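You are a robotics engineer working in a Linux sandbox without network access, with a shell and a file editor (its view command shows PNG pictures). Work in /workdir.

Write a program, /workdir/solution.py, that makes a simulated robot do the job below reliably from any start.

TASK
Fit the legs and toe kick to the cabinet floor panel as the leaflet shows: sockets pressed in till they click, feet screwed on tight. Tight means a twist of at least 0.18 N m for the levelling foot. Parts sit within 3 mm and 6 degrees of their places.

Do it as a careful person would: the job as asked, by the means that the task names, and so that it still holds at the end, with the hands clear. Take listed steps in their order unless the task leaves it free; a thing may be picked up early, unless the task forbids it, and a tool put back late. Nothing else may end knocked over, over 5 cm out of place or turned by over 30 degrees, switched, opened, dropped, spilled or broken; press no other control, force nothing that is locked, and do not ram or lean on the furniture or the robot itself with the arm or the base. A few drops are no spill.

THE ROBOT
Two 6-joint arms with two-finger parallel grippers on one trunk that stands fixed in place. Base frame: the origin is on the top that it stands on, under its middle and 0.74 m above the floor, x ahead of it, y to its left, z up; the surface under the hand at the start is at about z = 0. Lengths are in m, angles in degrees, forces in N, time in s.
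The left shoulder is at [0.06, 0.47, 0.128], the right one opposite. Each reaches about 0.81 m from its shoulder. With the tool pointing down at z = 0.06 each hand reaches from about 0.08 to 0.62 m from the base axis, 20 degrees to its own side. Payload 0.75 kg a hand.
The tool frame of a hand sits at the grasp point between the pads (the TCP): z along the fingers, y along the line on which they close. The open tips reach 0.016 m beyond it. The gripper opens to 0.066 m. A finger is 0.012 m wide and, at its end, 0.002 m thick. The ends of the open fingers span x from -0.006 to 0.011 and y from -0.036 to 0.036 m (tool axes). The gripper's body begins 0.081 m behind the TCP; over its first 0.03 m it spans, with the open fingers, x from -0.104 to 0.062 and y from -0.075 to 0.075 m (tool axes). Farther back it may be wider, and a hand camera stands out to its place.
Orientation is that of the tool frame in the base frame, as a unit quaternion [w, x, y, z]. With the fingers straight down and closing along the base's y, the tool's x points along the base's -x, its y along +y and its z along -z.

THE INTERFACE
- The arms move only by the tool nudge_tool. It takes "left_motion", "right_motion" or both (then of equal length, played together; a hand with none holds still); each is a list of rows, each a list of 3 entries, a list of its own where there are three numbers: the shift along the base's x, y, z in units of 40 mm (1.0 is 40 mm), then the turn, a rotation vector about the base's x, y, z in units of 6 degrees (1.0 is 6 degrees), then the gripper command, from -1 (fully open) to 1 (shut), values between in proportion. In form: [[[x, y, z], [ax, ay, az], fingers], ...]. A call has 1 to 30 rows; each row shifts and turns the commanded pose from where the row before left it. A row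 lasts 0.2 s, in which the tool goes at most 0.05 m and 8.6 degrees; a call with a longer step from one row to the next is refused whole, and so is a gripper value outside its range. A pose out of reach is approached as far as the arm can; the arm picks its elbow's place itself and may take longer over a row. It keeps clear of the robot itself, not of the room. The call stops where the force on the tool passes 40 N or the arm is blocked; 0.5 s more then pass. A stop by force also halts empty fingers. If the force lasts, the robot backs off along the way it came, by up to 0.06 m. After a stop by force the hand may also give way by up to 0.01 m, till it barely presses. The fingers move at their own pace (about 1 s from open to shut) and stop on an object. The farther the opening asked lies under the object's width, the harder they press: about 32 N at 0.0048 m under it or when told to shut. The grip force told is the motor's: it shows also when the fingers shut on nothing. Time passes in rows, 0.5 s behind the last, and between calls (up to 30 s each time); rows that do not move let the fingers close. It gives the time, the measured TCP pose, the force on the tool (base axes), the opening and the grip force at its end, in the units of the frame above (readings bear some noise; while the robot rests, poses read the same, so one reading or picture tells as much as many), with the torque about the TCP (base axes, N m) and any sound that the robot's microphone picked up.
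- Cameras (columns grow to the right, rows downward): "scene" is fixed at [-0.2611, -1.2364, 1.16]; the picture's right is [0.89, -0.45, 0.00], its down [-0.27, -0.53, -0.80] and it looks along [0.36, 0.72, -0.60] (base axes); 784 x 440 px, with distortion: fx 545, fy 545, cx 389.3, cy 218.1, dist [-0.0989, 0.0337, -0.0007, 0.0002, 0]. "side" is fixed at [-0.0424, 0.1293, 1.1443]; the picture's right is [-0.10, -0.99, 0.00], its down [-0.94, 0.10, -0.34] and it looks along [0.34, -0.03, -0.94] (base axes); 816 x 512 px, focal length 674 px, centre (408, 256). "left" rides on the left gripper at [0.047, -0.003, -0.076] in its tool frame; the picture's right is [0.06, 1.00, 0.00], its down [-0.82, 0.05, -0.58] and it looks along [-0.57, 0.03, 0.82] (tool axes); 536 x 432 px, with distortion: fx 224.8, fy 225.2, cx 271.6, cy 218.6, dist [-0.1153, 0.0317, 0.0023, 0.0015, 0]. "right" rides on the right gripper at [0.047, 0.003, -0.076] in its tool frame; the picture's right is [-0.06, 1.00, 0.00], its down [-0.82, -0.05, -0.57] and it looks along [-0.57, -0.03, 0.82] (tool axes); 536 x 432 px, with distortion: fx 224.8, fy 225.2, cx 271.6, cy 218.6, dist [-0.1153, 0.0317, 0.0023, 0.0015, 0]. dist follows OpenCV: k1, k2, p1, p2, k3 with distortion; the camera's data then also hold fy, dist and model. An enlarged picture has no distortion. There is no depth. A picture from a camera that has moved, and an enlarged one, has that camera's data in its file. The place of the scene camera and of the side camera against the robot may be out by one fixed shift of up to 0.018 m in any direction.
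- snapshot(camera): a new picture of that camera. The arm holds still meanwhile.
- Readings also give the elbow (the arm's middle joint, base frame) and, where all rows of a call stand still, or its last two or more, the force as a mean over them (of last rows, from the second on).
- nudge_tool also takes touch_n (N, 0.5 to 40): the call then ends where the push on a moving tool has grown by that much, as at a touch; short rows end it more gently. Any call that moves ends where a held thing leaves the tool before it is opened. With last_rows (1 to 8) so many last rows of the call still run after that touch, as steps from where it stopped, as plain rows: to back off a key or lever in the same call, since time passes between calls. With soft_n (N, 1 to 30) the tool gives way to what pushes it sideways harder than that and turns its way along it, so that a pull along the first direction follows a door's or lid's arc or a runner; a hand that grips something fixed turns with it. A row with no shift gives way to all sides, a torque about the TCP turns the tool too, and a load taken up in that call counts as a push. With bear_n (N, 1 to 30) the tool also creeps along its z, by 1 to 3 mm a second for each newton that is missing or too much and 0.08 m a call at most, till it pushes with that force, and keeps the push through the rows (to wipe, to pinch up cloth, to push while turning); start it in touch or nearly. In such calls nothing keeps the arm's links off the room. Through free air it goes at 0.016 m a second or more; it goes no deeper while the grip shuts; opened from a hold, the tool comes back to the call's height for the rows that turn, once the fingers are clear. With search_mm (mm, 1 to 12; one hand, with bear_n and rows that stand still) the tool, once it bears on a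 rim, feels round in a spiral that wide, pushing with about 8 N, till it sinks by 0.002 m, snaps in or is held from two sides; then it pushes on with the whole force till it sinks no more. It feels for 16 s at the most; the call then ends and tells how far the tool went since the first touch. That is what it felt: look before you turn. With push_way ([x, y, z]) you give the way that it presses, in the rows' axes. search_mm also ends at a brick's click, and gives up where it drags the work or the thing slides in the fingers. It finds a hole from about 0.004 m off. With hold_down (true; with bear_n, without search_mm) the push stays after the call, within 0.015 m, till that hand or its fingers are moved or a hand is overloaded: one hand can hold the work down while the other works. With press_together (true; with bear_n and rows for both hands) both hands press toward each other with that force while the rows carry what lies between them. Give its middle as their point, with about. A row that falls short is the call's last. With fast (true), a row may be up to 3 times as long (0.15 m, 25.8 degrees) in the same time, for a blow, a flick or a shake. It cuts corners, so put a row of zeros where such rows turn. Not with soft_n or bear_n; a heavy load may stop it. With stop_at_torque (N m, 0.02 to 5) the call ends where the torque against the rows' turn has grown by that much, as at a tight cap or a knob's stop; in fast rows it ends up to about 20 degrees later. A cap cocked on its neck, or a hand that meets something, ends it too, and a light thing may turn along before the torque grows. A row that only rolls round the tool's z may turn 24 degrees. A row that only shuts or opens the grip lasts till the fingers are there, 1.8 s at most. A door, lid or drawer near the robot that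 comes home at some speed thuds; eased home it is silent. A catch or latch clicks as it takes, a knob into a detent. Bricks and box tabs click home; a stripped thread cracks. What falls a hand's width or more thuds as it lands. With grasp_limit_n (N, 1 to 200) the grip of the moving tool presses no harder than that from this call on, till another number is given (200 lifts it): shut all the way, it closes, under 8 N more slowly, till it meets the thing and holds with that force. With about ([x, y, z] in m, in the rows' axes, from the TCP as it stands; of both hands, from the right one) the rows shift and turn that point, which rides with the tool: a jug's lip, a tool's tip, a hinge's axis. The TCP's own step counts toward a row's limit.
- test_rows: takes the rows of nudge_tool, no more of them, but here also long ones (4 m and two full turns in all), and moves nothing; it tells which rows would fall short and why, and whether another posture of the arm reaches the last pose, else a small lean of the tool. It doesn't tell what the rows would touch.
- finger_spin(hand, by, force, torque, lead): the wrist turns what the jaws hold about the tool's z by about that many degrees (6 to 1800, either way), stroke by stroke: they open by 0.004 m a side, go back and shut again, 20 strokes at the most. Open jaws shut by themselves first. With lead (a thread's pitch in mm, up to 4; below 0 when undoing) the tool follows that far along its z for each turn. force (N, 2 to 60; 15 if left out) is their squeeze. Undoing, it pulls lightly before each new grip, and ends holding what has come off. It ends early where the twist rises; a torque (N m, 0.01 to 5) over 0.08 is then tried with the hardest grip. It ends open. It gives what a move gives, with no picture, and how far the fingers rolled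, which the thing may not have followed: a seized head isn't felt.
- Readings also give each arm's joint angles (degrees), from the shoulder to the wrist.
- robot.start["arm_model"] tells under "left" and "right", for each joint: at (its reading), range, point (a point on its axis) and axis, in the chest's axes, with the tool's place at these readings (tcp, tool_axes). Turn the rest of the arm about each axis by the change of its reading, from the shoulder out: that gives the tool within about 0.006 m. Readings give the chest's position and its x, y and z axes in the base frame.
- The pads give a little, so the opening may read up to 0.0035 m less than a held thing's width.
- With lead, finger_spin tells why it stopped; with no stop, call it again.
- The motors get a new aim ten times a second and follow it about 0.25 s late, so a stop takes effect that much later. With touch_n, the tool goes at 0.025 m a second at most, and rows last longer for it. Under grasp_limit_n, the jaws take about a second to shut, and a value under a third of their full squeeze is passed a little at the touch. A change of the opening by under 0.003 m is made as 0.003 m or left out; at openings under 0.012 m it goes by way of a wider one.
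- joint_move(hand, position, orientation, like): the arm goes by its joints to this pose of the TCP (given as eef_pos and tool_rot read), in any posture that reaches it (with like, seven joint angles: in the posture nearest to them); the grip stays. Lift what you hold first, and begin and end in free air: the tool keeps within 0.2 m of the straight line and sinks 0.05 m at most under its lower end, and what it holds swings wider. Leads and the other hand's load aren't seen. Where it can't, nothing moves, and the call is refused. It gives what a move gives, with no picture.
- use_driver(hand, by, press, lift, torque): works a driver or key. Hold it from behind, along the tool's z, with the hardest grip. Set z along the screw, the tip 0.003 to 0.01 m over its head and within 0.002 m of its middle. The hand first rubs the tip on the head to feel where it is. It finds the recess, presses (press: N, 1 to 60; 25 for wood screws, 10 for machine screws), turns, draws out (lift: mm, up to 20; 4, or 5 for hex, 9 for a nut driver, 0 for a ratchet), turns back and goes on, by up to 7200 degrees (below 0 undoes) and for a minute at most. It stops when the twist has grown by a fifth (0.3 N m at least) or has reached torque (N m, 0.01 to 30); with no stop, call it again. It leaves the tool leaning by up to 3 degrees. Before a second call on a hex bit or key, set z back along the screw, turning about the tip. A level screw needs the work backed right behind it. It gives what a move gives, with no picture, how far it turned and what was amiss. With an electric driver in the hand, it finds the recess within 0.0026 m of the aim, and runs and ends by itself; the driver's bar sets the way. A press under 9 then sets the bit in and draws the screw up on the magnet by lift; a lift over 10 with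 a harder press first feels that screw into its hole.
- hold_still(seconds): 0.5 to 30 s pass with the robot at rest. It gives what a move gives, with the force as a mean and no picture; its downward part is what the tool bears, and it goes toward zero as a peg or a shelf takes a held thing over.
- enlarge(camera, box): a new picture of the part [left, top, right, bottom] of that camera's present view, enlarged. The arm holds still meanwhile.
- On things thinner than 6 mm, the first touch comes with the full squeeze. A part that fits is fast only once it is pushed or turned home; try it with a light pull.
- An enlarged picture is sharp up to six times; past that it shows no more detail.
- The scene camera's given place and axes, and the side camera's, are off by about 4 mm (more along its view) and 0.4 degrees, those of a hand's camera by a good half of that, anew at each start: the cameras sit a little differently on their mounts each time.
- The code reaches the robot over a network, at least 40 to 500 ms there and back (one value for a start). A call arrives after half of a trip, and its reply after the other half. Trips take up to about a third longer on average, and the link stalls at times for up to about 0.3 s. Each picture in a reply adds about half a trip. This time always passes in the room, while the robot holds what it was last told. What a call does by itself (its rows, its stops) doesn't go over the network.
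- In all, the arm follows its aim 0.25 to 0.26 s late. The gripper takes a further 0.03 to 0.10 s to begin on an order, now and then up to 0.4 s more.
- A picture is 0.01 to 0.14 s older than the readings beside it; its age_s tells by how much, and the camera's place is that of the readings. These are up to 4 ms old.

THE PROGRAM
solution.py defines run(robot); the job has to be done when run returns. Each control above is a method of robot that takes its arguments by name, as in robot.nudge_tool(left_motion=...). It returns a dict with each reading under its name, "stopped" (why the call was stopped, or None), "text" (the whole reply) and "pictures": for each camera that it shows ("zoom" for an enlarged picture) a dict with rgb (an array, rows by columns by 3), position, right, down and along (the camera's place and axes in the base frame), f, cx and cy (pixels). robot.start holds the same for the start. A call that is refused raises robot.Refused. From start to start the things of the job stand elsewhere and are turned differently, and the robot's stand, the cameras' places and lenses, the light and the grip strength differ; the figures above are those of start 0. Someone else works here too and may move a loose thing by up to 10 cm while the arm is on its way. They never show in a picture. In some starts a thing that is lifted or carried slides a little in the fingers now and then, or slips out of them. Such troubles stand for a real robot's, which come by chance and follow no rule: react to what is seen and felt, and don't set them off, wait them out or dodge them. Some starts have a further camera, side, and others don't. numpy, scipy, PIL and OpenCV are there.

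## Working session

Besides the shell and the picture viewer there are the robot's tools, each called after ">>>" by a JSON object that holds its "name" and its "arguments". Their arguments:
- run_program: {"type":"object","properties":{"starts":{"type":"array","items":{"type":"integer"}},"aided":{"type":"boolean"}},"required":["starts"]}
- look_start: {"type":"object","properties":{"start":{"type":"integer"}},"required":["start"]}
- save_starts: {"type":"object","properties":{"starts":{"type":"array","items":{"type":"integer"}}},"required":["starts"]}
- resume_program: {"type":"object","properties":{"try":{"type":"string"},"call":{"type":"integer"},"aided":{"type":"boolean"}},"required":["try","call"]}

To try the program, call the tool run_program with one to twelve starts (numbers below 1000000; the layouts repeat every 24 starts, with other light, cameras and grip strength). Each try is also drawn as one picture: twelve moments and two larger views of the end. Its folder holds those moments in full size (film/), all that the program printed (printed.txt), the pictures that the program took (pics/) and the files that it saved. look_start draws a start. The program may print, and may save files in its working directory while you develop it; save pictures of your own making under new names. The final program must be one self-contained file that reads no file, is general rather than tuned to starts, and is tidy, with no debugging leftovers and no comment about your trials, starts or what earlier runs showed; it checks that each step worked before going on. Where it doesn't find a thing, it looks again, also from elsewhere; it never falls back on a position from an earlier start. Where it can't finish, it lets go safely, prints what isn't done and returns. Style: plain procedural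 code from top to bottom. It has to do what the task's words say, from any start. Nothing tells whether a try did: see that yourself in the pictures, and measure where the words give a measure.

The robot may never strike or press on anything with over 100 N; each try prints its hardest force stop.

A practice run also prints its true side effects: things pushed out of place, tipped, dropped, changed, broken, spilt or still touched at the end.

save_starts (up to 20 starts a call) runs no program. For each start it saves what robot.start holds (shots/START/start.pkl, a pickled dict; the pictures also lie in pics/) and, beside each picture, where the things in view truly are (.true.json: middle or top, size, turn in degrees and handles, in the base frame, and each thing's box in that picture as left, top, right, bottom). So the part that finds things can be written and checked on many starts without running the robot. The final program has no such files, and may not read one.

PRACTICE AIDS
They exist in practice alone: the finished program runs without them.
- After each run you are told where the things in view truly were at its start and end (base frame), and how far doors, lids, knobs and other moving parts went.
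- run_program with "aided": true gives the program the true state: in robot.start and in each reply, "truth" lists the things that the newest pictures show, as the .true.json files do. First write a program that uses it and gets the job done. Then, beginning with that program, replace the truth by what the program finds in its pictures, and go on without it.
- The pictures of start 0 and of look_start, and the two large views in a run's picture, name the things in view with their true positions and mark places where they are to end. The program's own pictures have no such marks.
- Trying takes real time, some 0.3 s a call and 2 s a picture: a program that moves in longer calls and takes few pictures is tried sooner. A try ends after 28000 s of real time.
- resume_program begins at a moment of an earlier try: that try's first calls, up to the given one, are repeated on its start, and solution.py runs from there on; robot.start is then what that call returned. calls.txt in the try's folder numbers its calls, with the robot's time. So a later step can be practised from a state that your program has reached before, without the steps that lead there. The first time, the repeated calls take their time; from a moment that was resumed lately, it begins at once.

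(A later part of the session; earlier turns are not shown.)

>>> {"name": "run_program", "arguments": {"starts": [12,4], "aided": true}}

```text
start 12: the program ran to its end; ended at 952 s after 610 calls; force stops 0; side effects: none; picture: runs/026_start12/film.png
truly, at the start (base frame, m): cabinet floor panel middle [0.378, 0.046, 0.009], turned -89.0 degrees; square leg middle [0.119, -0.212, 0.044], turned -106.0 degrees; square leg middle [0.437, -0.233, 0.044], turned -72.0 degrees; square leg middle [0.18, -0.051, 0.044], turned 76.0 degrees; square leg middle [0.397, -0.179, 0.044], turned 0.0 degrees; toe kick clip middle [0.121, 0.148, 0.015], turned 148.0 degrees; toe kick clip middle [0.533, 0.318, 0.015], turned -27.0 degrees; toe kick board middle [0.38, 0.47, 0.056], turned 0.0 degrees; leg socket middle [0.054, 0.254, 0.018], turned -173.0 degrees; levelling foot middle [0.378, -0.378, 0.018], turned 25.0 degrees; leg socket middle [0.231, 0.279, 0.018], turned -86.0 degrees; levelling foot middle [0.204, -0.317, 0.018], turned -162.0 degrees; leg socket middle [0.373, 0.361, 0.018], turned 110.0 degrees; levelling foot middle [0.284, -0.195, 0.018], turned -101.0 degrees; leg socket middle [0.324, 0.577, 0.018], turned 115.0 degrees; levelling foot middle [0.579, -0.357, 0.018], turned -176.0 degrees
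truly, at the end (base frame, m): cabinet floor panel middle [0.377, 0.046, 0.009], turned -89.0 degrees; square leg middle [0.392, -0.079, 0.068], turned -87.0 degrees; square leg middle [0.386, 0.171, 0.068], turned 93.0 degrees; square leg middle [0.282, -0.082, 0.068], turned 92.0 degrees; square leg middle [0.275, 0.168, 0.068], turned 1.0 degrees; toe kick clip middle [0.398, 0.172, 0.059], turned -84.0 degrees; toe kick clip middle [0.404, -0.078, 0.059], turned -84.0 degrees; toe kick board middle [0.432, 0.038, 0.064], turned -89.0 degrees; leg socket middle [0.282, -0.082, 0.027], turned -179.0 degrees; levelling foot middle [0.378, -0.378, 0.018], turned 25.0 degrees; leg socket middle [0.276, 0.168, 0.027], turned -89.0 degrees; levelling foot middle [0.204, -0.317, 0.018], turned -162.0 degrees; leg socket middle [0.386, 0.171, 0.027], turned 91.0 degrees; levelling foot middle [0.284, -0.195, 0.018], turned -101.0 degrees; leg socket middle [0.392, -0.079, 0.027], turned -89.0 degrees; levelling foot middle [0.579, -0.357, 0.018], turned -176.0 degrees
Not done: 1 of 1 of the part 'board'.
Not done: 4 of 4 of the part 'foot'.

start 4: the program ran to its end; ended at 1492 s after 782 calls; force stops 0; side effects: none; picture: runs/026_start4/film.png
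truly, at the start (base frame, m): cabinet floor panel middle [0.294, -0.039, 0.009], turned -3.0 degrees; square leg middle [0.401, -0.267, 0.044], turned -18.0 degrees; square leg middle [0.238, -0.307, 0.044], turned -111.0 degrees; square leg middle [0.281, -0.234, 0.044], turned -143.0 degrees; square leg middle [0.527, -0.267, 0.044], turned 162.0 degrees; toe kick clip middle [0.292, 0.288, 0.015], turned 33.0 degrees; toe kick clip middle [0.453, 0.268, 0.015], turned -103.0 degrees; toe kick board middle [0.38, 0.37, 0.056], turned 0.0 degrees; leg socket middle [0.323, 0.178, 0.018], turned 62.0 degrees; levelling foot middle [0.257, -0.465, 0.018], turned 34.0 degrees; leg socket middle [0.053, 0.241, 0.018], turned -7.0 degrees; levelling foot middle [0.388, -0.471, 0.018], turned -106.0 degrees; leg socket middle [0.494, 0.176, 0.018], turned -142.0 degrees; levelling foot middle [0.469, -0.37, 0.018], turned 83.0 degrees; leg socket middle [0.641, 0.209, 0.018], turned -47.0 degrees; levelling foot middle [0.319, -0.359, 0.018], turned -150.0 degrees
truly, at the end (base frame, m): cabinet floor panel middle [0.302, -0.045, 0.009], turned -1.0 degrees; square leg middle [0.425, -0.146, 0.068], turned -93.0 degrees; square leg middle [0.175, -0.14, 0.068], turned -93.0 degrees; square leg middle [0.177, -0.03, 0.068], turned -93.0 degrees; square leg middle [0.427, -0.036, 0.068], turned 177.0 degrees; toe kick clip middle [0.178, -0.017, 0.059], turned -4.0 degrees; toe kick clip middle [0.428, -0.023, 0.059], turned -3.0 degrees; toe kick board middle [0.304, 0.014, 0.064], turned -1.0 degrees; leg socket middle [0.425, -0.146, 0.027], turned -1.0 degrees; levelling foot middle [0.177, -0.03, 0.108], turned 122.0 degrees; leg socket middle [0.177, -0.03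, 0.027], turned -1.0 degrees; levelling foot middle [0.425, -0.146, 0.108], turned -62.0 degrees; leg socket middle [0.175, -0.14, 0.027], turned 179.0 degrees; levelling foot middle [0.175, -0.14, 0.108], turned 171.0 degrees; leg socket middle [0.427, -0.036, 0.027], turned -91.0 degrees; levelling foot middle [0.427, -0.036, 0.108], turned -150.0 degrees
```

```bash
cd /workdir; cat lg.py; grep -n "board" runs/026_start12/log.txt | head -30; ls runs/026_start12 | grep -v ^ck | head -50
```

```text
import sys,re,glob
f=sorted(glob.glob(f'/workdir/runs/{sys.argv[1]}*/log.txt'))[0]
a,b=(int(x) for x in (sys.argv[2:4] or (0,99999))); skip=sys.argv[4:] 
for l in open(f):
    m=re.match(r'\[(\d+) ',l)
    if m and a<=int(m[1])<=b and not any(k in l for k in skip):
        l=re.sub(r'(\d\.\d)\d+',r'\1',l); l=re.sub(r' +',' ',l).replace('[ ','[').replace(' ]',']').replace('-0.0','0').replace('-0. ','0 ').replace('0.0','0')
        print(l.strip()[:260])
2:[66 144]   found [('clip', np.float64(1.23), [0.525, 0.306, 0.0]), ('socket', np.float64(1.2), [0.052, 0.252, 0.0]), ('clip', np.float64(1.18), [0.125, 0.157, 0.001]), ('socket', np.float64(1.17), [0.321, 0.577, -0.0]), ('board', np.float64(1.16), [0.377, 0.48, 0.01]), ('socket', np.float64(1.16), [0.371, 0.36, -0.001]), ('socket', np.float64(1.11), [0.228, 0.277, -0.001]), ('foot', np.float64(1.1), [0.2, -0.318, -0.0]), ('foot', np.float64(1.05), [0.28, -0.195, 0.002]), ('foot', np.float64(1.04), [0.374, -0.379, -0.002]), ('foot', np.float64(0.95), [0.321, 0.576, -0.0]), ('board', np.float64(0.95), [0.419, 0.48, 0.01]), ('foot', np.float64(0.92), [0.37, 0.359, -0.001]), ('foot', np.float64(0.9), [0.229, 0.277, 0.001]), ('foot', np.float64(0.87), [0.574, -0.359, -0.001]), ('leg', np.float64(0.86), [0.434, -0.235, -0.0]),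 ('leg', np.float64(0.84), [0.394, -0.179, 0.0]), ('leg', np.float64(0.82), [0.177, -0.052, 0.001]), ('board', np.float64(0.74), [0.309, 0.479, 0.01]), ('foot', np.float64(0.66), [0.054, 0.252, 0.0]), ('socket', np.float64(0.63), [0.374, -0.38, -0.002]), ('socket', np.float64(0.57), [0.2, -0.318, 0.0])] missing ['leg']
9:[66 144] board board [0.38 0.48 0.01] [-2.76 -0.46 -0.23]
294:[386 668] plan board 3.5 3.5 left 8 [0.38 0.48 0.01] [0.44 0.05 0.02]
295:[389 676]   seen board 0.86 [-0.03  0.47  0.57  0.   -0.02 -0.13]
311:[407 701]   inserted board True True 0.6 misses 0 force -7
313:[410 704]   seated board 0 False [ 0.34 -0.36  3.23  0.    0.   -0.08] ([0.377, 0.045, 0.009], -89.0, 0, [0.0, 0.018])
315:[412 707]   seen board 0.99 [-0.57  1.01  0.14  0.02 -0.    0.11]
327:[425 723]   inserted board True False 3.0 misses 0 force 19
329:[428 726]   seated board 0 False [-0.41  3.25  2.81  0.    0.    0.03] ([0.377, 0.045, 0.009], -89.0, 0, [0.0, 0.018])
331:[430 728]   seen board 1.05 [-0.33  2.43  0.15  0.01 -0.01  0.03]
341:[441 742]   inserted board True True 2.5 misses 0 force 16
343:[444 745]   seated board 0 False [-0.71  4.83  3.23  0.    0.    0.01] ([0.377, 0.045, 0.009], -89.0, 0, [0.0, 0.018])
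345:[446 748]   seen board 1.11 [ 0.14  0.25 -0.1   0.02 -0.01 -0.03]
354:[456 760]   inserted board True True 2.5 misses 0 force 18
357:[459 763] plan board 6.7 10.6 left 8 [0.44 0.05 0.02] [0.44 0.05 0.02]
358:[461 767]   seen board 1.06 [-0.17  0.28 -0.11  0.01 -0.01  0.04]
372:[477 787]   inserted board True True 0.2 misses 0 force 2
374:[480 790]   seated board 0 False [-2.86 -0.09  3.09  0.    0.   -0.06] ([0.377, 0.045, 0.009], -89.0, 0, [0.0, 0.018])
376:[482 793]   seen board 1.01 [-0.6  -1.14  0.48  0.   -0.    0.  ]
386:[493 807]   inserted board True False 2.9 misses 0 force 14
388:[496 810]   seated board 0 False [-3.61  0.27  3.81  0.    0.    0.16] ([0.377, 0.046, 0.009], -89.0, 0, [0.0, 0.018])
390:[498 812]   seen board 1.11 [ 0.16 -0.79 -0.37  0.03 -0.02  0.05]
400:[509 826]   inserted board True False 2.8 misses 0 force 20
402:[512 829]   seated board 0 False [-3.27  0.04  3.5   0.    0.    0.05] ([0.377, 0.046, 0.009], -89.0, 0, [0.0, 0.018])
404:[514 832]   seen board 1.14 [-0.45 -0.36 -0.16  0.03 -0.02  0.1 ]
413:[524 845]   inserted board True False 2.7 misses 0 force 20
415:[527 848]   seated board 0 False [-2.84 -0.92  3.24  0.    0.   -0.16] ([0.377, 0.046, 0.009], -89.0, 0, [0.0, 0.018])
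417:[529 850]   seen board 1.03 [-0.75 -0.55 -0.09  0.03 -0.01 -0.02]
426:[539 863]   inserted board True False 2.5 misses 0 force 13
428:[542 866]   seated board 0 False [-3.44 -0.96  3.43  0.    0.    0.01] ([0.377, 0.046, 0.009], -89.0, 0, [0.0, 0.018])
calls.txt
film
film.png
log.txt
moves.pkl
pics
printed.txt
solution.py
views73.pkl
z.pkl
```

```bash
cd /workdir; grep -v "settle\|    in \|    turn\|checkpoint" runs/026_start4/log.txt | cut -c1-210 | head -150
```

```text
[61 143] sightings [6, 8] [0.1  0.14 0.12 0.11 0.15 0.19 0.34 0.18 0.24 0.21 0.14 0.19 0.08 0.12]
[61 143]   found [('clip', np.float64(1.15), [0.442, 0.27, 0.001]), ('socket', np.float64(1.13), [0.055, 0.24, -0.001]), ('foot', np.float64(1.1), [0.256, -0.466, 0.0]), ('foot', np.float64(1.09), [0.388, -0.47
[61 143] panel panel [ 0.3  -0.04  0.  ] [ 2.04 -0.52  0.  ]
[61 143] leaflet leg [ 0.57 -0.09  0.  ] [ 46. 177.   0.]
[61 143] clip clip [0.44 0.27 0.  ] [ 1.35 -1.27  0.59]
[61 143] socket socket [ 0.06  0.24 -0.  ] [ 2.23 -0.96 -0.62]
[61 143] foot foot [ 0.26 -0.47  0.  ] [-0.85 -0.73  0.25]
[61 143] foot foot [ 0.39 -0.47  0.  ] [-0.09 -1.97  0.45]
[61 143] clip clip [0.3  0.28 0.  ] [ 1.39 -1.18  0.54]
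[61 143] leg leg [ 0.28 -0.23 -0.  ] [ 0.8  -0.98 -0.66]
[61 143] board board [0.38 0.38 0.01] [ 0.88 -0.62 -0.71]
[61 143] foot foot [ 0.32 -0.36  0.  ] [ 0.33 -0.79  0.47]
[61 143] leg leg [ 0.4  -0.27  0.  ] [ 0.8  -0.69  0.53]
[61 143] socket socket [ 0.5   0.17 -0.  ] [ 1.83 -1.01 -0.28]
[61 143] socket socket [ 0.32  0.18 -0.  ] [ 1.97 -0.58 -0.46]
[61 143] foot foot [ 0.47 -0.37  0.  ] [ 0.03 -2.12  0.88]
[61 143] leg leg [ 0.24 -0.31  0.  ] [ 0.05 -0.2   0.56]
[61 143] leg leg [ 0.53 -0.27  0.  ] [ 0.46 -1.83  0.91]
[61 143] socket socket [0.64 0.21 0.  ] [ 1.68 -1.45  1.26]
[61 143] plan socket 0.0 0.0 left 0 [ 0.06  0.24 -0.  ] [ 0.17 -0.02  0.01]
[64 161]   seen socket 1.16 [ 0.12 -0.51 -0.16 -0.14  0.02 -0.22]
[67 166]   gap 51.6 [-0.28 -0.84 -1.38 -0.05 -0.01  0.11]
[69 171]   panel 0.95 [-0.02 -0.27  0.17 -0.   -0.02  0.01] [0.36 0.46 0.53 0.19 0.18 0.19]
[71 173]   load 1.1 [-0.1  -0.26 -0.33 -0.43 -0.02  0.14] 51.6
[90 199]   call nudge_tool {} | heard: snap
[91 201]   inserted socket True True -0.3 misses 3 force 20
[94 204]   left 1.1 [ 2.33 -0.06 -0.04 -0.19  0.28 -0.18] ([0.171, -0.021, 0.027], -3.0, 1, [0.009, 0.045])
[94 204]   seated socket 0 True [ 0.89 -0.5  -0.39  0.    0.    0.08] ([0.295, -0.039, 0.009], -3.0, 0, [0.0, 0.018])
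[94 204] plan socket 3.7 3.0 left 0 [ 0.32  0.18 -0.  ] [0.23 0.02 0.02]
[96 212]   seen socket 1.0 [ 0.74 -0.13  0.6   0.01 -0.01  0.03]
[102 221]   gap 51.8 [ 0.7  -0.11 -0.6   0.69 -0.32  0.37]
[105 228]   load 1.0 [ 0.65  0.13  0.27 -0.51  0.3   0.08] 51.8
[107 230]   down [-1.97  0.36 -0.63 -0.   -0.1  -0.  ]
[110 233]   left 0.39 [-0.34 -3.52  2.26  0.24 -0.04 -0.64] ([0.225, 0.022, 0.036], 28.0, 0, [0.018, 0.053])
[110 233] lost socket [0.23 0.03 0.02]
[110 233] look again at [0.23 0.03 0.  ]
[117 251]   found [('socket', np.float64(1.01), [0.226, 0.02, 0.016]), ('socket', np.float64(0.32), [-0.034, -0.06, -0.0]), ('socket', np.float64(0.26), [0.388, -0.224, -0.001]), ('socket', np.float64(0.23), [0
[117 251] plan socket 0.0 0.0 right 0 [0.23 0.02 0.02] [ 0.42 -0.14  0.01]
[121 267]   seen socket 1.01 [-0.38  1.11 -0.14 -0.02  0.06 -0.3 ]
[123 270]   gap 51.8 [ 0.25  1.45 -0.52 -0.04 -0.07 -0.57]
[125 275]   panel 1.0 [ 0.24  0.13 -0.31 -0.03 -0.   -0.03] [0.84 0.57 0.75 0.19 0.2  0.33]
[127 278]   load 1.02 [-0.03  1.3   0.49 -0.15  0.52 -0.22] 51.8
[139 294]   call nudge_tool {} | heard: snap
[140 295]   inserted socket True True 0.6 misses 1 force 19
[143 298]   left 0.95 [ 0.27 -0.39 -0.42  0.03  0.04  0.  ] ([0.415, -0.143, 0.027], -3.0, 0, [0.009, 0.044])
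[143 298]   seated socket 3 True [-0.55  0.32  0.22  0.    0.   -0.06] ([0.295, -0.039, 0.009], -3.0, 0, [0.0, 0.018])
[143 298] plan socket 3.7 3.0 left 0 [ 0.5   0.17 -0.  ] [0.26 0.02 0.02]
[146 310]   seen socket 1.07 [ 0.8   0.54  1.5   0.04  0.01 -0.12]
[152 319]   gap 51.6 [-0.29 -0.12  0.52 -0.15  0.28  0.09]
[155 326]   load 1.11 [-0.3   0.33  0.07 -0.77  0.03 -0.33] 51.6
[160 333]   down [-0.32 -0.45 -0.24 -0.08 -0.06  0.23]
[163 336]   left 1.19 [ 2.59 -0.09  0.03 -0.35  0.03  0.07] ([0.255, 0.026, 0.036], 178.0, 0, [0.018, 0.053])
[163 336] plan socket 0.0 0.0 right 0 [0.26 0.02 0.02] [ 0.17 -0.13  0.01]
[166 348]   seen socket 1.16 [-1.1   1.36 -1.35  0.08 -0.12 -0.12]
[169 352]   gap 51.6 [ 0.28 -0.2  -0.41  0.27 -0.52 -0.28]
[171 357]   panel 0.88 [ 0.08  0.17 -0.44 -0.05 -0.07 -0.06] [0.45 0.15 0.46 0.16 0.18 0.07]
[173 360]   load 1.14 [-0.07  0.56  0.27 -0.36 -0.36  0.04] 51.6
[189 382]   call nudge_tool {} | heard: snap
[190 383]   inserted socket True True -0.5 misses 3 force 15
[193 386]   left 1.13 [ 0.76 -0.34 -0.22 -0.31  0.05  0.08] ([0.166, -0.131, 0.027], 177.0, 1, [0.009, 0.045])
[193 386]   seated socket 2 True [-0.59  0.21 -0.79  0.    0.   -0.02] ([0.295, -0.039, 0.009], -3.0, 0, [0.0, 0.018])
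[193 386] plan socket 8.3 11.5 left 24 [0.64 0.21 0.  ] [ 0.42 -0.03  0.01]
[196 399]   seen socket 0.98 [ 0.51  1.27  0.91 -0.05 -0.    1.17]
[201 406]   gap 51.8 [ 1.12  0.78 -0.39 -0.23  0.2  -0.37]
[203 411]   panel 0.82 [ 0.86 -0.05  0.42 -0.02 -0.02  0.03] [0.28 0.48 0.61 0.18 0.18 0.18]
[205 414]   load 1.1 [-0.23  1.2   1.23  0.05  0.56 -0.84] 51.8
[233 452]   inserted socket False False 9.6 misses 10 force 4
[235 455]   panel 0.82 [ 1.62 -0.41  0.53 -0.03 -0.02  0.64] [0.27 0.48 0.62 0.18 0.18 0.18]
[237 458]   load 1.04 [-0.5   0.38 -0.01  0.8   1.16 -0.51] 51.8
[269 502]   inserted socket False False 10.2 misses 10 force 4
[271 505]   panel 0.81 [ 4.35 -2.3   0.57 -0.04 -0.02  0.91] [0.28 0.48 0.61 0.18 0.18 0.19]
[273 508]   load 1.03 [-0.19  0.14 -0.01  0.3   0.42 -0.28] 51.8
[297 540]   inserted socket False False 9.6 misses 10 force 3
[300 547]   load 1.06 [-0.08  0.04  0.01  0.11  0.07 -0.26] 51.8
[303 551]   down [-0.97 -0.79  2.09 -0.28 -0.33 -0.07]
[306 555]   left 0.94 [-2.97 -2.94 -1.78  0.2  -0.03 -0.14] ([0.374, -0.003, 0.036], -91.0, 0, [0.018, 0.053])
[306 555] plan socket 0.6 0.6 right 0 [ 0.38 -0.    0.02] [ 0.43 -0.03  0.01]
[309 566]   seen socket 1.03 [-1.2  -0.07 -1.24 -0.1   0.11 -0.1 ]
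[313 572]   gap 52.0 [ 0.2  -1.66 -0.6  -1.23  0.24 -0.23]
[315 576]   panel 0.88 [ 0.72 -1.04  0.01 -0.03 -0.04  0.47] [0.65 0.51 0.64 0.18 0.18 0.29]
[317 578]   load 0.95 [-0.62 -1.57  0.22  0.36  0.36 -1.23] 51.8
[326 591]   call nudge_tool {} | heard: snap
[327 592]   inserted socket True True 0.2 misses 0 force 23
[330 595]   left 1.05 [ 0.34  0.06 -0.14 -0.04 -0.56 -0.07] ([0.428, -0.032, 0.027], -91.0, 1, [0.009, 0.045])
[330 595]   seated socket 1 True [ 0.12  0.12  0.23  0.    0.   -0.04] ([0.303, -0.043, 0.009], -1.0, 0, [0.0, 0.018])
[330 595] plan leg 0.0 0.0 right 0 [ 0.28 -0.23 -0.  ] [ 0.18 -0.03  0.02]
[332 601]   seen leg 1.16 [-0.53  0.6   1.38 -0.2  -0.22  0.87]
[334 605]   gap 28.8 [ 0.37 -0.74 -0.55 -0.12 -0.13  0.62]
[336 609]   panel 0.75 [ 0.2   0.22  0.2  -0.02 -0.05 -0.1 ] [0.22 0.19 0.45 0.17 0.16 0.08]
[338 612]   load 1.14 [ 0.32 -0.22  0.11 -0.04 -0.11  0.3 ] 28.8
[347 624]   inserted leg True True -0.6 misses 0 force 11
[350 627]   left 1.21 [ 1.12 -1.78 -0.11 -1.17 -0.37 -0.11] ([0.179, -0.028, 0.068], -91.0, 1, [0.024, 0.113])
[350 627]   seated leg 0 True [ 0.17  0.3  -0.72  0.    0.   -0.28] ([0.303, -0.043, 0.009], -1.0, 0, [0.0, 0.018])
[350 627] plan leg 0.0 0.0 right 0 [ 0.24 -0.31  0.  ] [ 0.18 -0.14  0.02]
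[352 632]   seen leg 1.16 [-0.63 -0.05  0.07 -0.21 -0.13  0.58]
[354 636]   gap 28.8 [-0.04 -0.6  -0.84 -0.09  0.1   0.02]
[356 640]   panel 0.8 [-0.03 -0.73  0.42 -0.01 -0.04  0.  ] [0.31 0.15 0.58 0.18 0.18 0.08]
[358 642]   load 1.04 [-0.13  0.1   0.31 -0.18 -0.39 -0.09] 28.8
[369 657]   inserted leg True True 0.1 misses 0 force 13
[372 661]   left 1.28 [ 0.67 -0.74 -0.28 -0.22  0.   -0.24] ([0.177, -0.14, 0.068], -91.0, 1, [0.024, 0.113])
[372 661]   seated leg 2 True [-0.71 -0.3  -0.17  0.    0.   -0.36] ([0.303, -0.043, 0.009], -1.0, 0, [0.0, 0.018])
[372 661] plan leg 0.1 0.1 right 0 [ 0.4  -0.27  0.  ] [ 0.43 -0.14  0.02]
[374 665]   seen leg 1.13 [-0.65  0.31  0.51 -0.13 -0.19 -0.89]
[376 669]   gap 28.8 [-2.29  0.36 -0.55  0.02  0.49 -0.62]
[378 674]   panel 0.8 [ 0.31  0.52  0.3   0.01 -0.04  0.  ] [0.24 0.39 0.57 0.17 0.18 0.17]
[380 677]   load 1.21 [-0.05  2.78  0.3  -0.29  0.21 -0.45] 28.8
[391 692]   inserted leg True True 1.1 misses 0 force 7
[394 695]   left 1.13 [-0.6   0.31 -0.61 -0.35  0.25  0.21] ([0.427, -0.142, 0.068], -91.0, 0, [0.024, 0.112])
[394 695]   seated leg 3 True [0.17 0.52 0.66 0.   0.   0.16] ([0.303, -0.043, 0.009], -1.0, 0, [0.0, 0.018])
[394 695] plan leg 1.2 1.2 right 8 [ 0.53 -0.27  0.  ] [ 0.43 -0.03  0.02]
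[396 700]   seen leg 1.11 [-0.92  0.13  0.54 -0.09 -0.16  0.51]
[399 705]   gap 28.8 [-0.32  0.07 -1.91  0.    0.24  0.4 ]
[401 710]   panel 0.63 [ 0.02  0.3  -0.57 -0.06 -0.06  0.02] [0.22 0.21 0.38 0.16 0.15 0.07]
[403 712]   load 1.21 [-0.7   0.25  0.49 -0.19 -0.35  0.04] 28.8
[416 730]   inserted leg True True 0.7 misses 0 force 4
[419 734]   left 1.2 [ 1.07 -0.28 -0.41 -0.18 -0.34  0.04] ([0.428, -0.033, 0.068], 179.0, 0, [0.024, 0.112])
[419 734]   seated leg 1 True [-1.09 -0.94  0.21  0.    0.   -0.11] ([0.303, -0.043, 0.009], -1.0, 0, [0.0, 0.018])
[419 734] plan clip 0.0 0.0 left 0 [0.3  0.28 0.  ] [ 0.18 -0.03  0.04]
[422 743]   seen clip 1.35 [ 1.05  0.08 -1.01 -0.01 -0.03 -0.71]
[426 749]   gap 38.4 [ 0.22 -0.34 -2.07  0.25 -0.38 -0.23]
[428 755]   panel 0.72 [ 0.32 -1.45  0.22  0.01 -0.01  0.18] [0.22 0.4  0.46 0.19 0.16 0.17]
[430 757]   load 1.4 [ 0.22  0.54  0.27 -0.36 -0.31  0.69] 38.4
[448 781]   inserted clip True True -0.9 misses 0 force 9
[451 784]   left 1.21 [ 2.46 -0.21 -0.06  0.15 -0.18  0.18] ([0.179, -0.016, 0.059], -1.0, 0, [0.044, 0.074])
[451 784]   seated clip 0 True [ 1.19  0.54 -0.94  0.    0.   -0.06] ([0.303, -0.043, 0.009], -1.0, 0, [0.0, 0.018])
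[451 784] plan clip 8.6 4.4 left 0 [0.44 0.27 0.  ] [ 0.28 -0.    0.02]
[453 791]   seen clip 1.47 [ 0.47  1.07 -0.27 -0.03 -0.1   0.15]
[456 796]   gap 38.4 [-1.22  1.01 -0.98  0.48 -0.18 -0.15]
[459 804]   load 1.48 [-0.61  0.59  0.54  0.17 -0.4  -0.68] 38.4
[461 807]   down [ 0.51  0.19 -0.15 -0.18 -0.06  0.03]
[464 810]   left 1.5 [-0.29 -1.77 -0.76  0.16 -0.33  0.17] ([0.288, 0.007, 0.033], -45.0, 0, [0.018, 0.048])
[464 810] plan clip 1.1 1.1 right 8 [ 0.28 -0.    0.02] [ 0.43 -0.03  0.04]
[467 821]   seen clip 1.48 [ 0.82 -0.51 -0.91  0.01 -0.09 -0.17]
[469 824]   gap 38.6 [ 3.32 -2.89 -0.55 -0.53 -0.07 -0.3 ]
[471 829]   panel 0.66 [-0.15  0.99 -0.76 -0.04 -0.1  -0.35] [0.22 0.23 0.41 0.18 0.16 0.09]
[473 831]   load 1.45 [ 3.8   0.63  0.81  0.37 -0.35  1.54] 38.6
[497 864]   inserted clip True True -0.2 misses 0 force 8
[500 867]   left 1.47 [ 1.17  0.07 -0.87 -0.41  0.01 -0.32] ([0.426, -0.024, 0.059], -1.0, 0, [0.044, 0.074])
[500 867]   seated clip 1 True [-3.32 -3.35 -0.79  0.    0.   -0.38] ([0.301, -0.045, 0.009], -1.0, 0, [0.0, 0.018])
[500 867] plan board 2.4 2.4 left 0 [0.38 0.38 0.01] [0.31 0.03 0.02]
[503 875]   seen board 0.93 [ 1.15  1.42  1.35 -0.05 -0.01 -0.01]
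[505 878]   gap 15.6 [-0.24  0.25 -0.92  0.29  0.01 -0.67]
[507 884]   panel 0.78 [-0.9  -2.54  0.7  -0.04 -0.01 -0.39] [0.27 0.35 0.56 0.19 0.19 0.18]
[509 887]   load 1.13 [ 0.19  0.07  0.1  -0.32 -0.27 -0.31] 15.6
[518 899]   inserted board True True -0.1 misses 0 force 7
[521 902]   left 0.98 [ 0.39  0.3  -0.7   0.67  0.13 -0.11] ([0.304, 0.014, 0.064], -1.0, 0, [0.018, 0.11])
[521 902]   seated board 0 True [ 1.46  0.94 -0.15  0.    0.    0.11] ([0.301, -0.045, 0.009], -1.0, 0, [0.0, 0.018])
[521 902] plan foot 0.0 0.0 right 0 [ 0.39 -0.47  0.  ] [ 0.43 -0.15  0.1 ]
[524 911]   seen foot 0.79 [-0.25  0.63  1.15 -0.01 -0.03  0.  ]
[527 916]   gap 51.0 [-0.44  1.3   0.2   0.02 -0.16 -0.06]
```

```bash
cd /workdir; python lg.py 026_start4 524 9999 settle "    in " checkpoint | cut -c1-170 | head -150
```

```text
[524 911] seen foot 0.7 [-0.2 0.6 1.1 0 0 0.]
[527 916] gap 51.0 [-0.4 1.3 0.2 0 -0.1 0]
[529 921] panel 0.6 [-1.0 0 0 0 0 0] [0.2 0.3 0.4 0.1 0.1 0.1]
[531 923] load 0.9 [-0.9 1.8 0.5 0.3 -0.1 0.] 51.0
[541 937] inserted foot True True 0.8 misses 0 force 8
[544 940] left 0.7 [0 0.2 -0.5 -0.3 -0.2 -1.6] ([0.4, -0.1, 0.1], -61.0, 0, [0, 0.1])
[544 940] seated foot 3 False [-1.1 0.2 0.7 0. 0. 0.] ([0.3, 0, 0], -1.0, 0, [0, 0])
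[544 940] strokes right 0 320
[546 947] seen foot 0.8 [-0.3 -1.0 -0.2 0 0 0.]
[548 950] regrip 50.8 0 [-0.4 -1.9 -1.6 0. 0.4 0]
[550 960] turn 39 0.1 0 [0.2 -1.2 0.6] [1.5 0.3 -0.2 -0.4 0 0.3]
[553 967] regrip 50.8 312 [0 1.1 -1.0 0 -0.3 -0.1]
[555 979] turn 39 0.1 0 [5.1 5.3 1.7] [0 0 3.5 0.2 0.1 -0.1]
[560 988] regrip 51.2 624 [0 0 0 -0.1 0 0]
[562 998] turn 39 0.1 0 [9.5 9.3 2.2] [1.3 0.2 4.0 0.5 -0.1 -0.1]
[566 1006] regrip 51.6 936 [-0.9 -0.4 2.0 0 0.5 0.3]
[567 1011] call nudge_tool {'stop_at_torque': 0.2} | stopped in row 21 (right hand): the torque grew by the amount asked; the commanded pose is now the measured one
[567 1011] turn 19 0.1 0 [2. 2.3 2.2] [0.2 1.5 3.6 -0.4 -0.6 1.6]
[568 1012] turn 19 0.7 2 [6.9 3.6 2.5] [0.2 1.6 3.7 -0.4 -0.6 0.8]
[572 1016] left 0.8 [0.6 1.3 0.3 -0.1 0 1.2] ([0.4, -0.1, 0.1], -62.0, 0, [0, 0.1])
[572 1016] screwed True 1088 0.8 True ([0.3, 0, 0], -1.0, 0, [0, 0])
[572 1016] plan foot 0 0 right 0 [0.2 -0.4 0.] [0.1 0 0.1]
[574 1022] seen foot 0.8 [0.1 0.5 1.3 0 0 -0.]
[577 1027] gap 50.8 [-1.7 0.1 -1.2 -0.2 0.4 0.4]
[579 1032] panel 0.6 [-0.2 0.4 0 0 0 -0.1] [0.2 0.1 0.3 0.1 0.1 0]
[581 1034] load 0.9 [-0.7 0.2 -0.1 0.3 -0.1 0.] 50.8
[590 1047] inserted foot True True -0.7 misses 0 force 6
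[593 1049] left 0.8 [0.2 1.0 -0.6 -0.3 -0.1 0.6] ([0.1, 0, 0.1], 124.0, 0, [0, 0.1])
[593 1049] seated foot 0 False [-0.3 0.2 -1.2 0. 0. 0.] ([0.3, 0, 0], -1.0, 0, [0, 0])
[593 1049] strokes left 0 320
[596 1061] seen foot 0.8 [-0.2 -0.6 0.9 0 0 -0.]
[601 1068] regrip 51.6 0 [-0.6 -0.6 -0.3 0.2 0.5 0]
[603 1079] turn 39 0.1 0 [0.4 -0.7 0.6] [-1.2 -0.6 1.0 -0.2 -0.1 0.1]
[610 1091] regrip 51.6 312 [-0.3 -0.3 1.7 -0.3 0 0]
[612 1101] turn 39 0.1 0 [-0.4 2.2 3.7] [0.1 0.7 2.8 -0.2 0 0]
[617 1110] regrip 51.2 624 [-0.9 -0.2 -0.4 0 0 0]
[619 1123] turn 39 0.1 0 [1.4 -9.9 2.] [-0.3 0.3 2.8 -0.3 0 0.4]
[627 1136] regrip 50.8 936 [-0.2 -1.0 -0.5 -0.2 0 0]
[628 1142] call nudge_tool {'stop_at_torque': 0.2} | stopped in row 20 (left hand): the torque grew by the amount asked; the commanded pose is now the measured one
[628 1142] turn 19 0.2 0 [-0.2 -0.4 0.7] [-2. 1.3 1.2 0.1 -0.1 2.3]
[629 1143] turn 19 0.8 2 [-0.8 -3.2 0.] [-2. 1.3 1.2 0 0 1.5]
[633 1147] left 0.7 [1.9 -1.1 -0.1 0 0.1 1.2] ([0.1, 0, 0.1], 122.0, 0, [0, 0.1])
[633 1147] screwed True 1088 -0.2 True ([0.3, 0, 0], -1.0, 0, [0, 0])
[633 1147] plan foot 0 0 right 0 [0.4 -0.3 0.] [0.1 -0.1 0.1]
[636 1156] seen foot 0.7 [0 0.2 0.7 0 0 0.]
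[640 1163] gap 51.2 [0 0.8 -2.1 0 0 0.2]
[642 1168] panel 0.7 [0 -0.5 0.2 0 0 0] [0.3 0.1 0.4 0.1 0.1 0]
[644 1170] load 0.9 [-1.4 1.0 0.4 0.3 -0.2 0.] 51.2
[655 1185] inserted foot True True 0.2 misses 0 force 5
[658 1188] left 0.9 [0.4 -0.6 -0.3 -0.3 -0.1 0.6] ([0.1, -0.1, 0.1], 172.0, 0, [0, 0.1])
[658 1188] seated foot 2 False [0.3 0.7 0 0. 0. -0.] ([0.3, 0, 0], -1.0, 0, [0, 0])
[658 1188] strokes right 0 320
[660 1194] seen foot 0.9 [0.3 -0.9 -0.4 0 0 -0.]
[663 1199] regrip 51.2 0 [0.5 -0.3 -2.3 0 -0.2 -0.2]
[665 1208] turn 39 0.1 0 [-1. -1.8 0.5] [0.6 0.2 1. 0 0 0.2]
[670 1218] regrip 51.4 312 [0.7 0.2 0.5 0.1 -0.1 -0.2]
[672 1228] turn 39 0 0 [0.1 -0.9 10.3] [-0.9 -0.4 1.5 0.2 -0.3 0.7]
[676 1236] regrip 51.6 624 [-0.1 -0.8 -0.3 -0.1 0.1 0.2]
[678 1246] turn 39 0.1 0 [-0.8 -4.8 7.2] [-0.2 -0.2 0.8 0. -0.3 0.3]
[682 1254] regrip 51.2 936 [-0.5 0.4 -0.2 0 -0.1 0.3]
[683 1259] call nudge_tool {'stop_at_torque': 0.2} | stopped in row 21 (right hand): the torque grew by the amount asked; the commanded pose is now the measured one
[683 1259] turn 19 0 0 [0.4 0.4 1.7] [-0.4 -0.4 1.0 0 0 1.7]
[684 1260] turn 19 0.6 2 [1.3 1. -0.2] [-0.5 -0.3 1.1 0 0 0.7]
[688 1264] left 0.8 [-0.5 1.3 -0.1 -0.1 0.1 -1.4] ([0.1, -0.1, 0.1], 171.0, 0, [0, 0.1])
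[688 1264] screwed True 1088 -0.2 True ([0.3, 0, 0], -1.0, 0, [0, 0])
[688 1264] plan foot 1.2 1.2 right 8 [0.3 -0.3 0.] [0.4 0 0.1]
[690 1269] seen foot 0.8 [-0.1 0.5 1.0 0 0 -0.]
[696 1278] gap 50.8 [-0.8 0 -1.1 -0.5 0 0.2]
[698 1283] panel 0.6 [0.5 0.3 0.1 0 0 0.2] [0.3 0.3 0.4 0.1 0.1 0.1]
[700 1286] load 0.9 [-0.9 0.5 0.7 -0.3 0.1 0.] 50.8
[711 1300] inserted foot True True 0.9 misses 0 force 6
[714 1303] left 0.8 [1.4 2.0 -2.6 -0.5 0.1 -0.7] ([0.4, 0, 0.1], -150, 0, [0, 0.1])
[714 1303] seated foot 1 False [-0.4 0.3 0.5 0. 0. -0.] ([0.3, 0, 0], -1.0, 0, [0, 0])
[714 1303] strokes right 16 144
[716 1306] seen foot 0.7 [0.1 0 0 0 0 -0.]
[721 1316] regrip 51.6 0 [-0.4 -0.3 2.8 0.1 0.1 0.2]
[722 1323] turn 17 0.2 0 [-5.2 -9.2 1.7] [1.6 -1.5 3.6 -0.2 -0.6 -0.1]
[725 1333] regrip 51.6 136 [-0.3 0.3 0 -0.1 0.1 0.2]
[727 1342] turn 17 0.1 0 [-10.1 -17.8 -1.2] [1.1 -1.1 1.3 -0.1 -0.1 0]
[731 1354] regrip 51.6 272 [1.3 0.1 0.5 -0.4 -0.4 0]
[733 1363] turn 17 0.3 0 [-11.8 -20.3 -0.9] [3.1 -3.1 1.9 -0.7 0 0]
[737 1374] regrip 51.4 408 [-0.3 0.7 0.2 -0.2 0 0.2]
[739 1383] turn 17 0.1 0 [-9.9 -16.9 0.8] [0.6 -1.2 1.4 -0.2 -0.3 -0.1]
[743 1394] regrip 51.4 544 [0.6 -0.1 -1.4 0.2 -0.2 0]
[745 1402] turn 17 0.2 0 [-10.5 -17.9 -3.2] [0.8 -2.3 0 -0.2 0.1 0]
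[749 1412] regrip 51.4 680 [0 -0.4 -0.5 -0.1 -0.1 0.2]
[751 1421] turn 17 0.1 0 [-9.7 -18.4 -1.6] [0.6 -1.6 1.0 -0.1 -0.3 -0.1]
[755 1432] regrip 51.2 816 [0.4 0.9 0.3 -0.4 -0.1 0.1]
[757 1440] turn 17 0.1 0 [-10.4 -17.8 -0.7] [0.2 -1.9 1.6 0 -0.3 0]
[761 1450] regrip 51.2 952 [-0.3 0.1 -0.7 -0.1 0.1 0.2]
[762 1458] call nudge_tool {'stop_at_torque': 0.2} | stopped in row 30 (right hand): the torque grew by the amount asked; the commanded pose is now the measured one
[762 1458] turn 17 0.3 0 [8.2 13.9 7.1] [0.3 -0.2 0.8 -0.5 0 3.5]
[771 1475] regrip 51.6 1088 [-1.3 0 0.1 -0.1 0 0.2]
[772 1476] call nudge_tool {'stop_at_torque': 0.2} | stopped in row 3 (right hand): the torque grew by the amount asked; the commanded pose is now the measured one
[772 1476] turn 1 -0.1 0 [-11.9 -12.2 0.6] [-2.8 2.8 2.7 0.2 -0.3 4.6]
[773 1477] turn 1 0 2 [14.4 15.3 4.6] [-2.6 2.9 1.3 0.1 -0.1 3.5]
[774 1479] turn 1 0.2 1 [13. 12. 2.1] [-2.7 2.9 1.2 0.1 -0.1 1.4]
[775 1480] call nudge_tool {'stop_at_torque': 0.2} | stopped in row 3 (right hand): the torque grew by the amount asked; the commanded pose is now the measured one
[775 1480] turn 1 0 0 [-13. -12.9 -0.7] [-2.9 2.2 2.1 0.2 -0.7 -2.0]
[776 1481] turn 1 0.2 2 [14.6 13. 5.] [-2.6 2.3 2.1 0.3 -0.6 -3.0]
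[777 1483] turn 2 0.6 1 [14.5 11.4 4.6] [-2.5 2.1 1.7 0.4 -0.8 3.5]
[781 1486] left 0.8 [-0.3 0 0 -0.1 -0.2 1.4] ([0.4, 0, 0.1], -150, 0, [0, 0.1])
[781 1486] screwed True 1108 0.3 True ([0.3, 0, 0], -1.0, 0, [0, 0])
```

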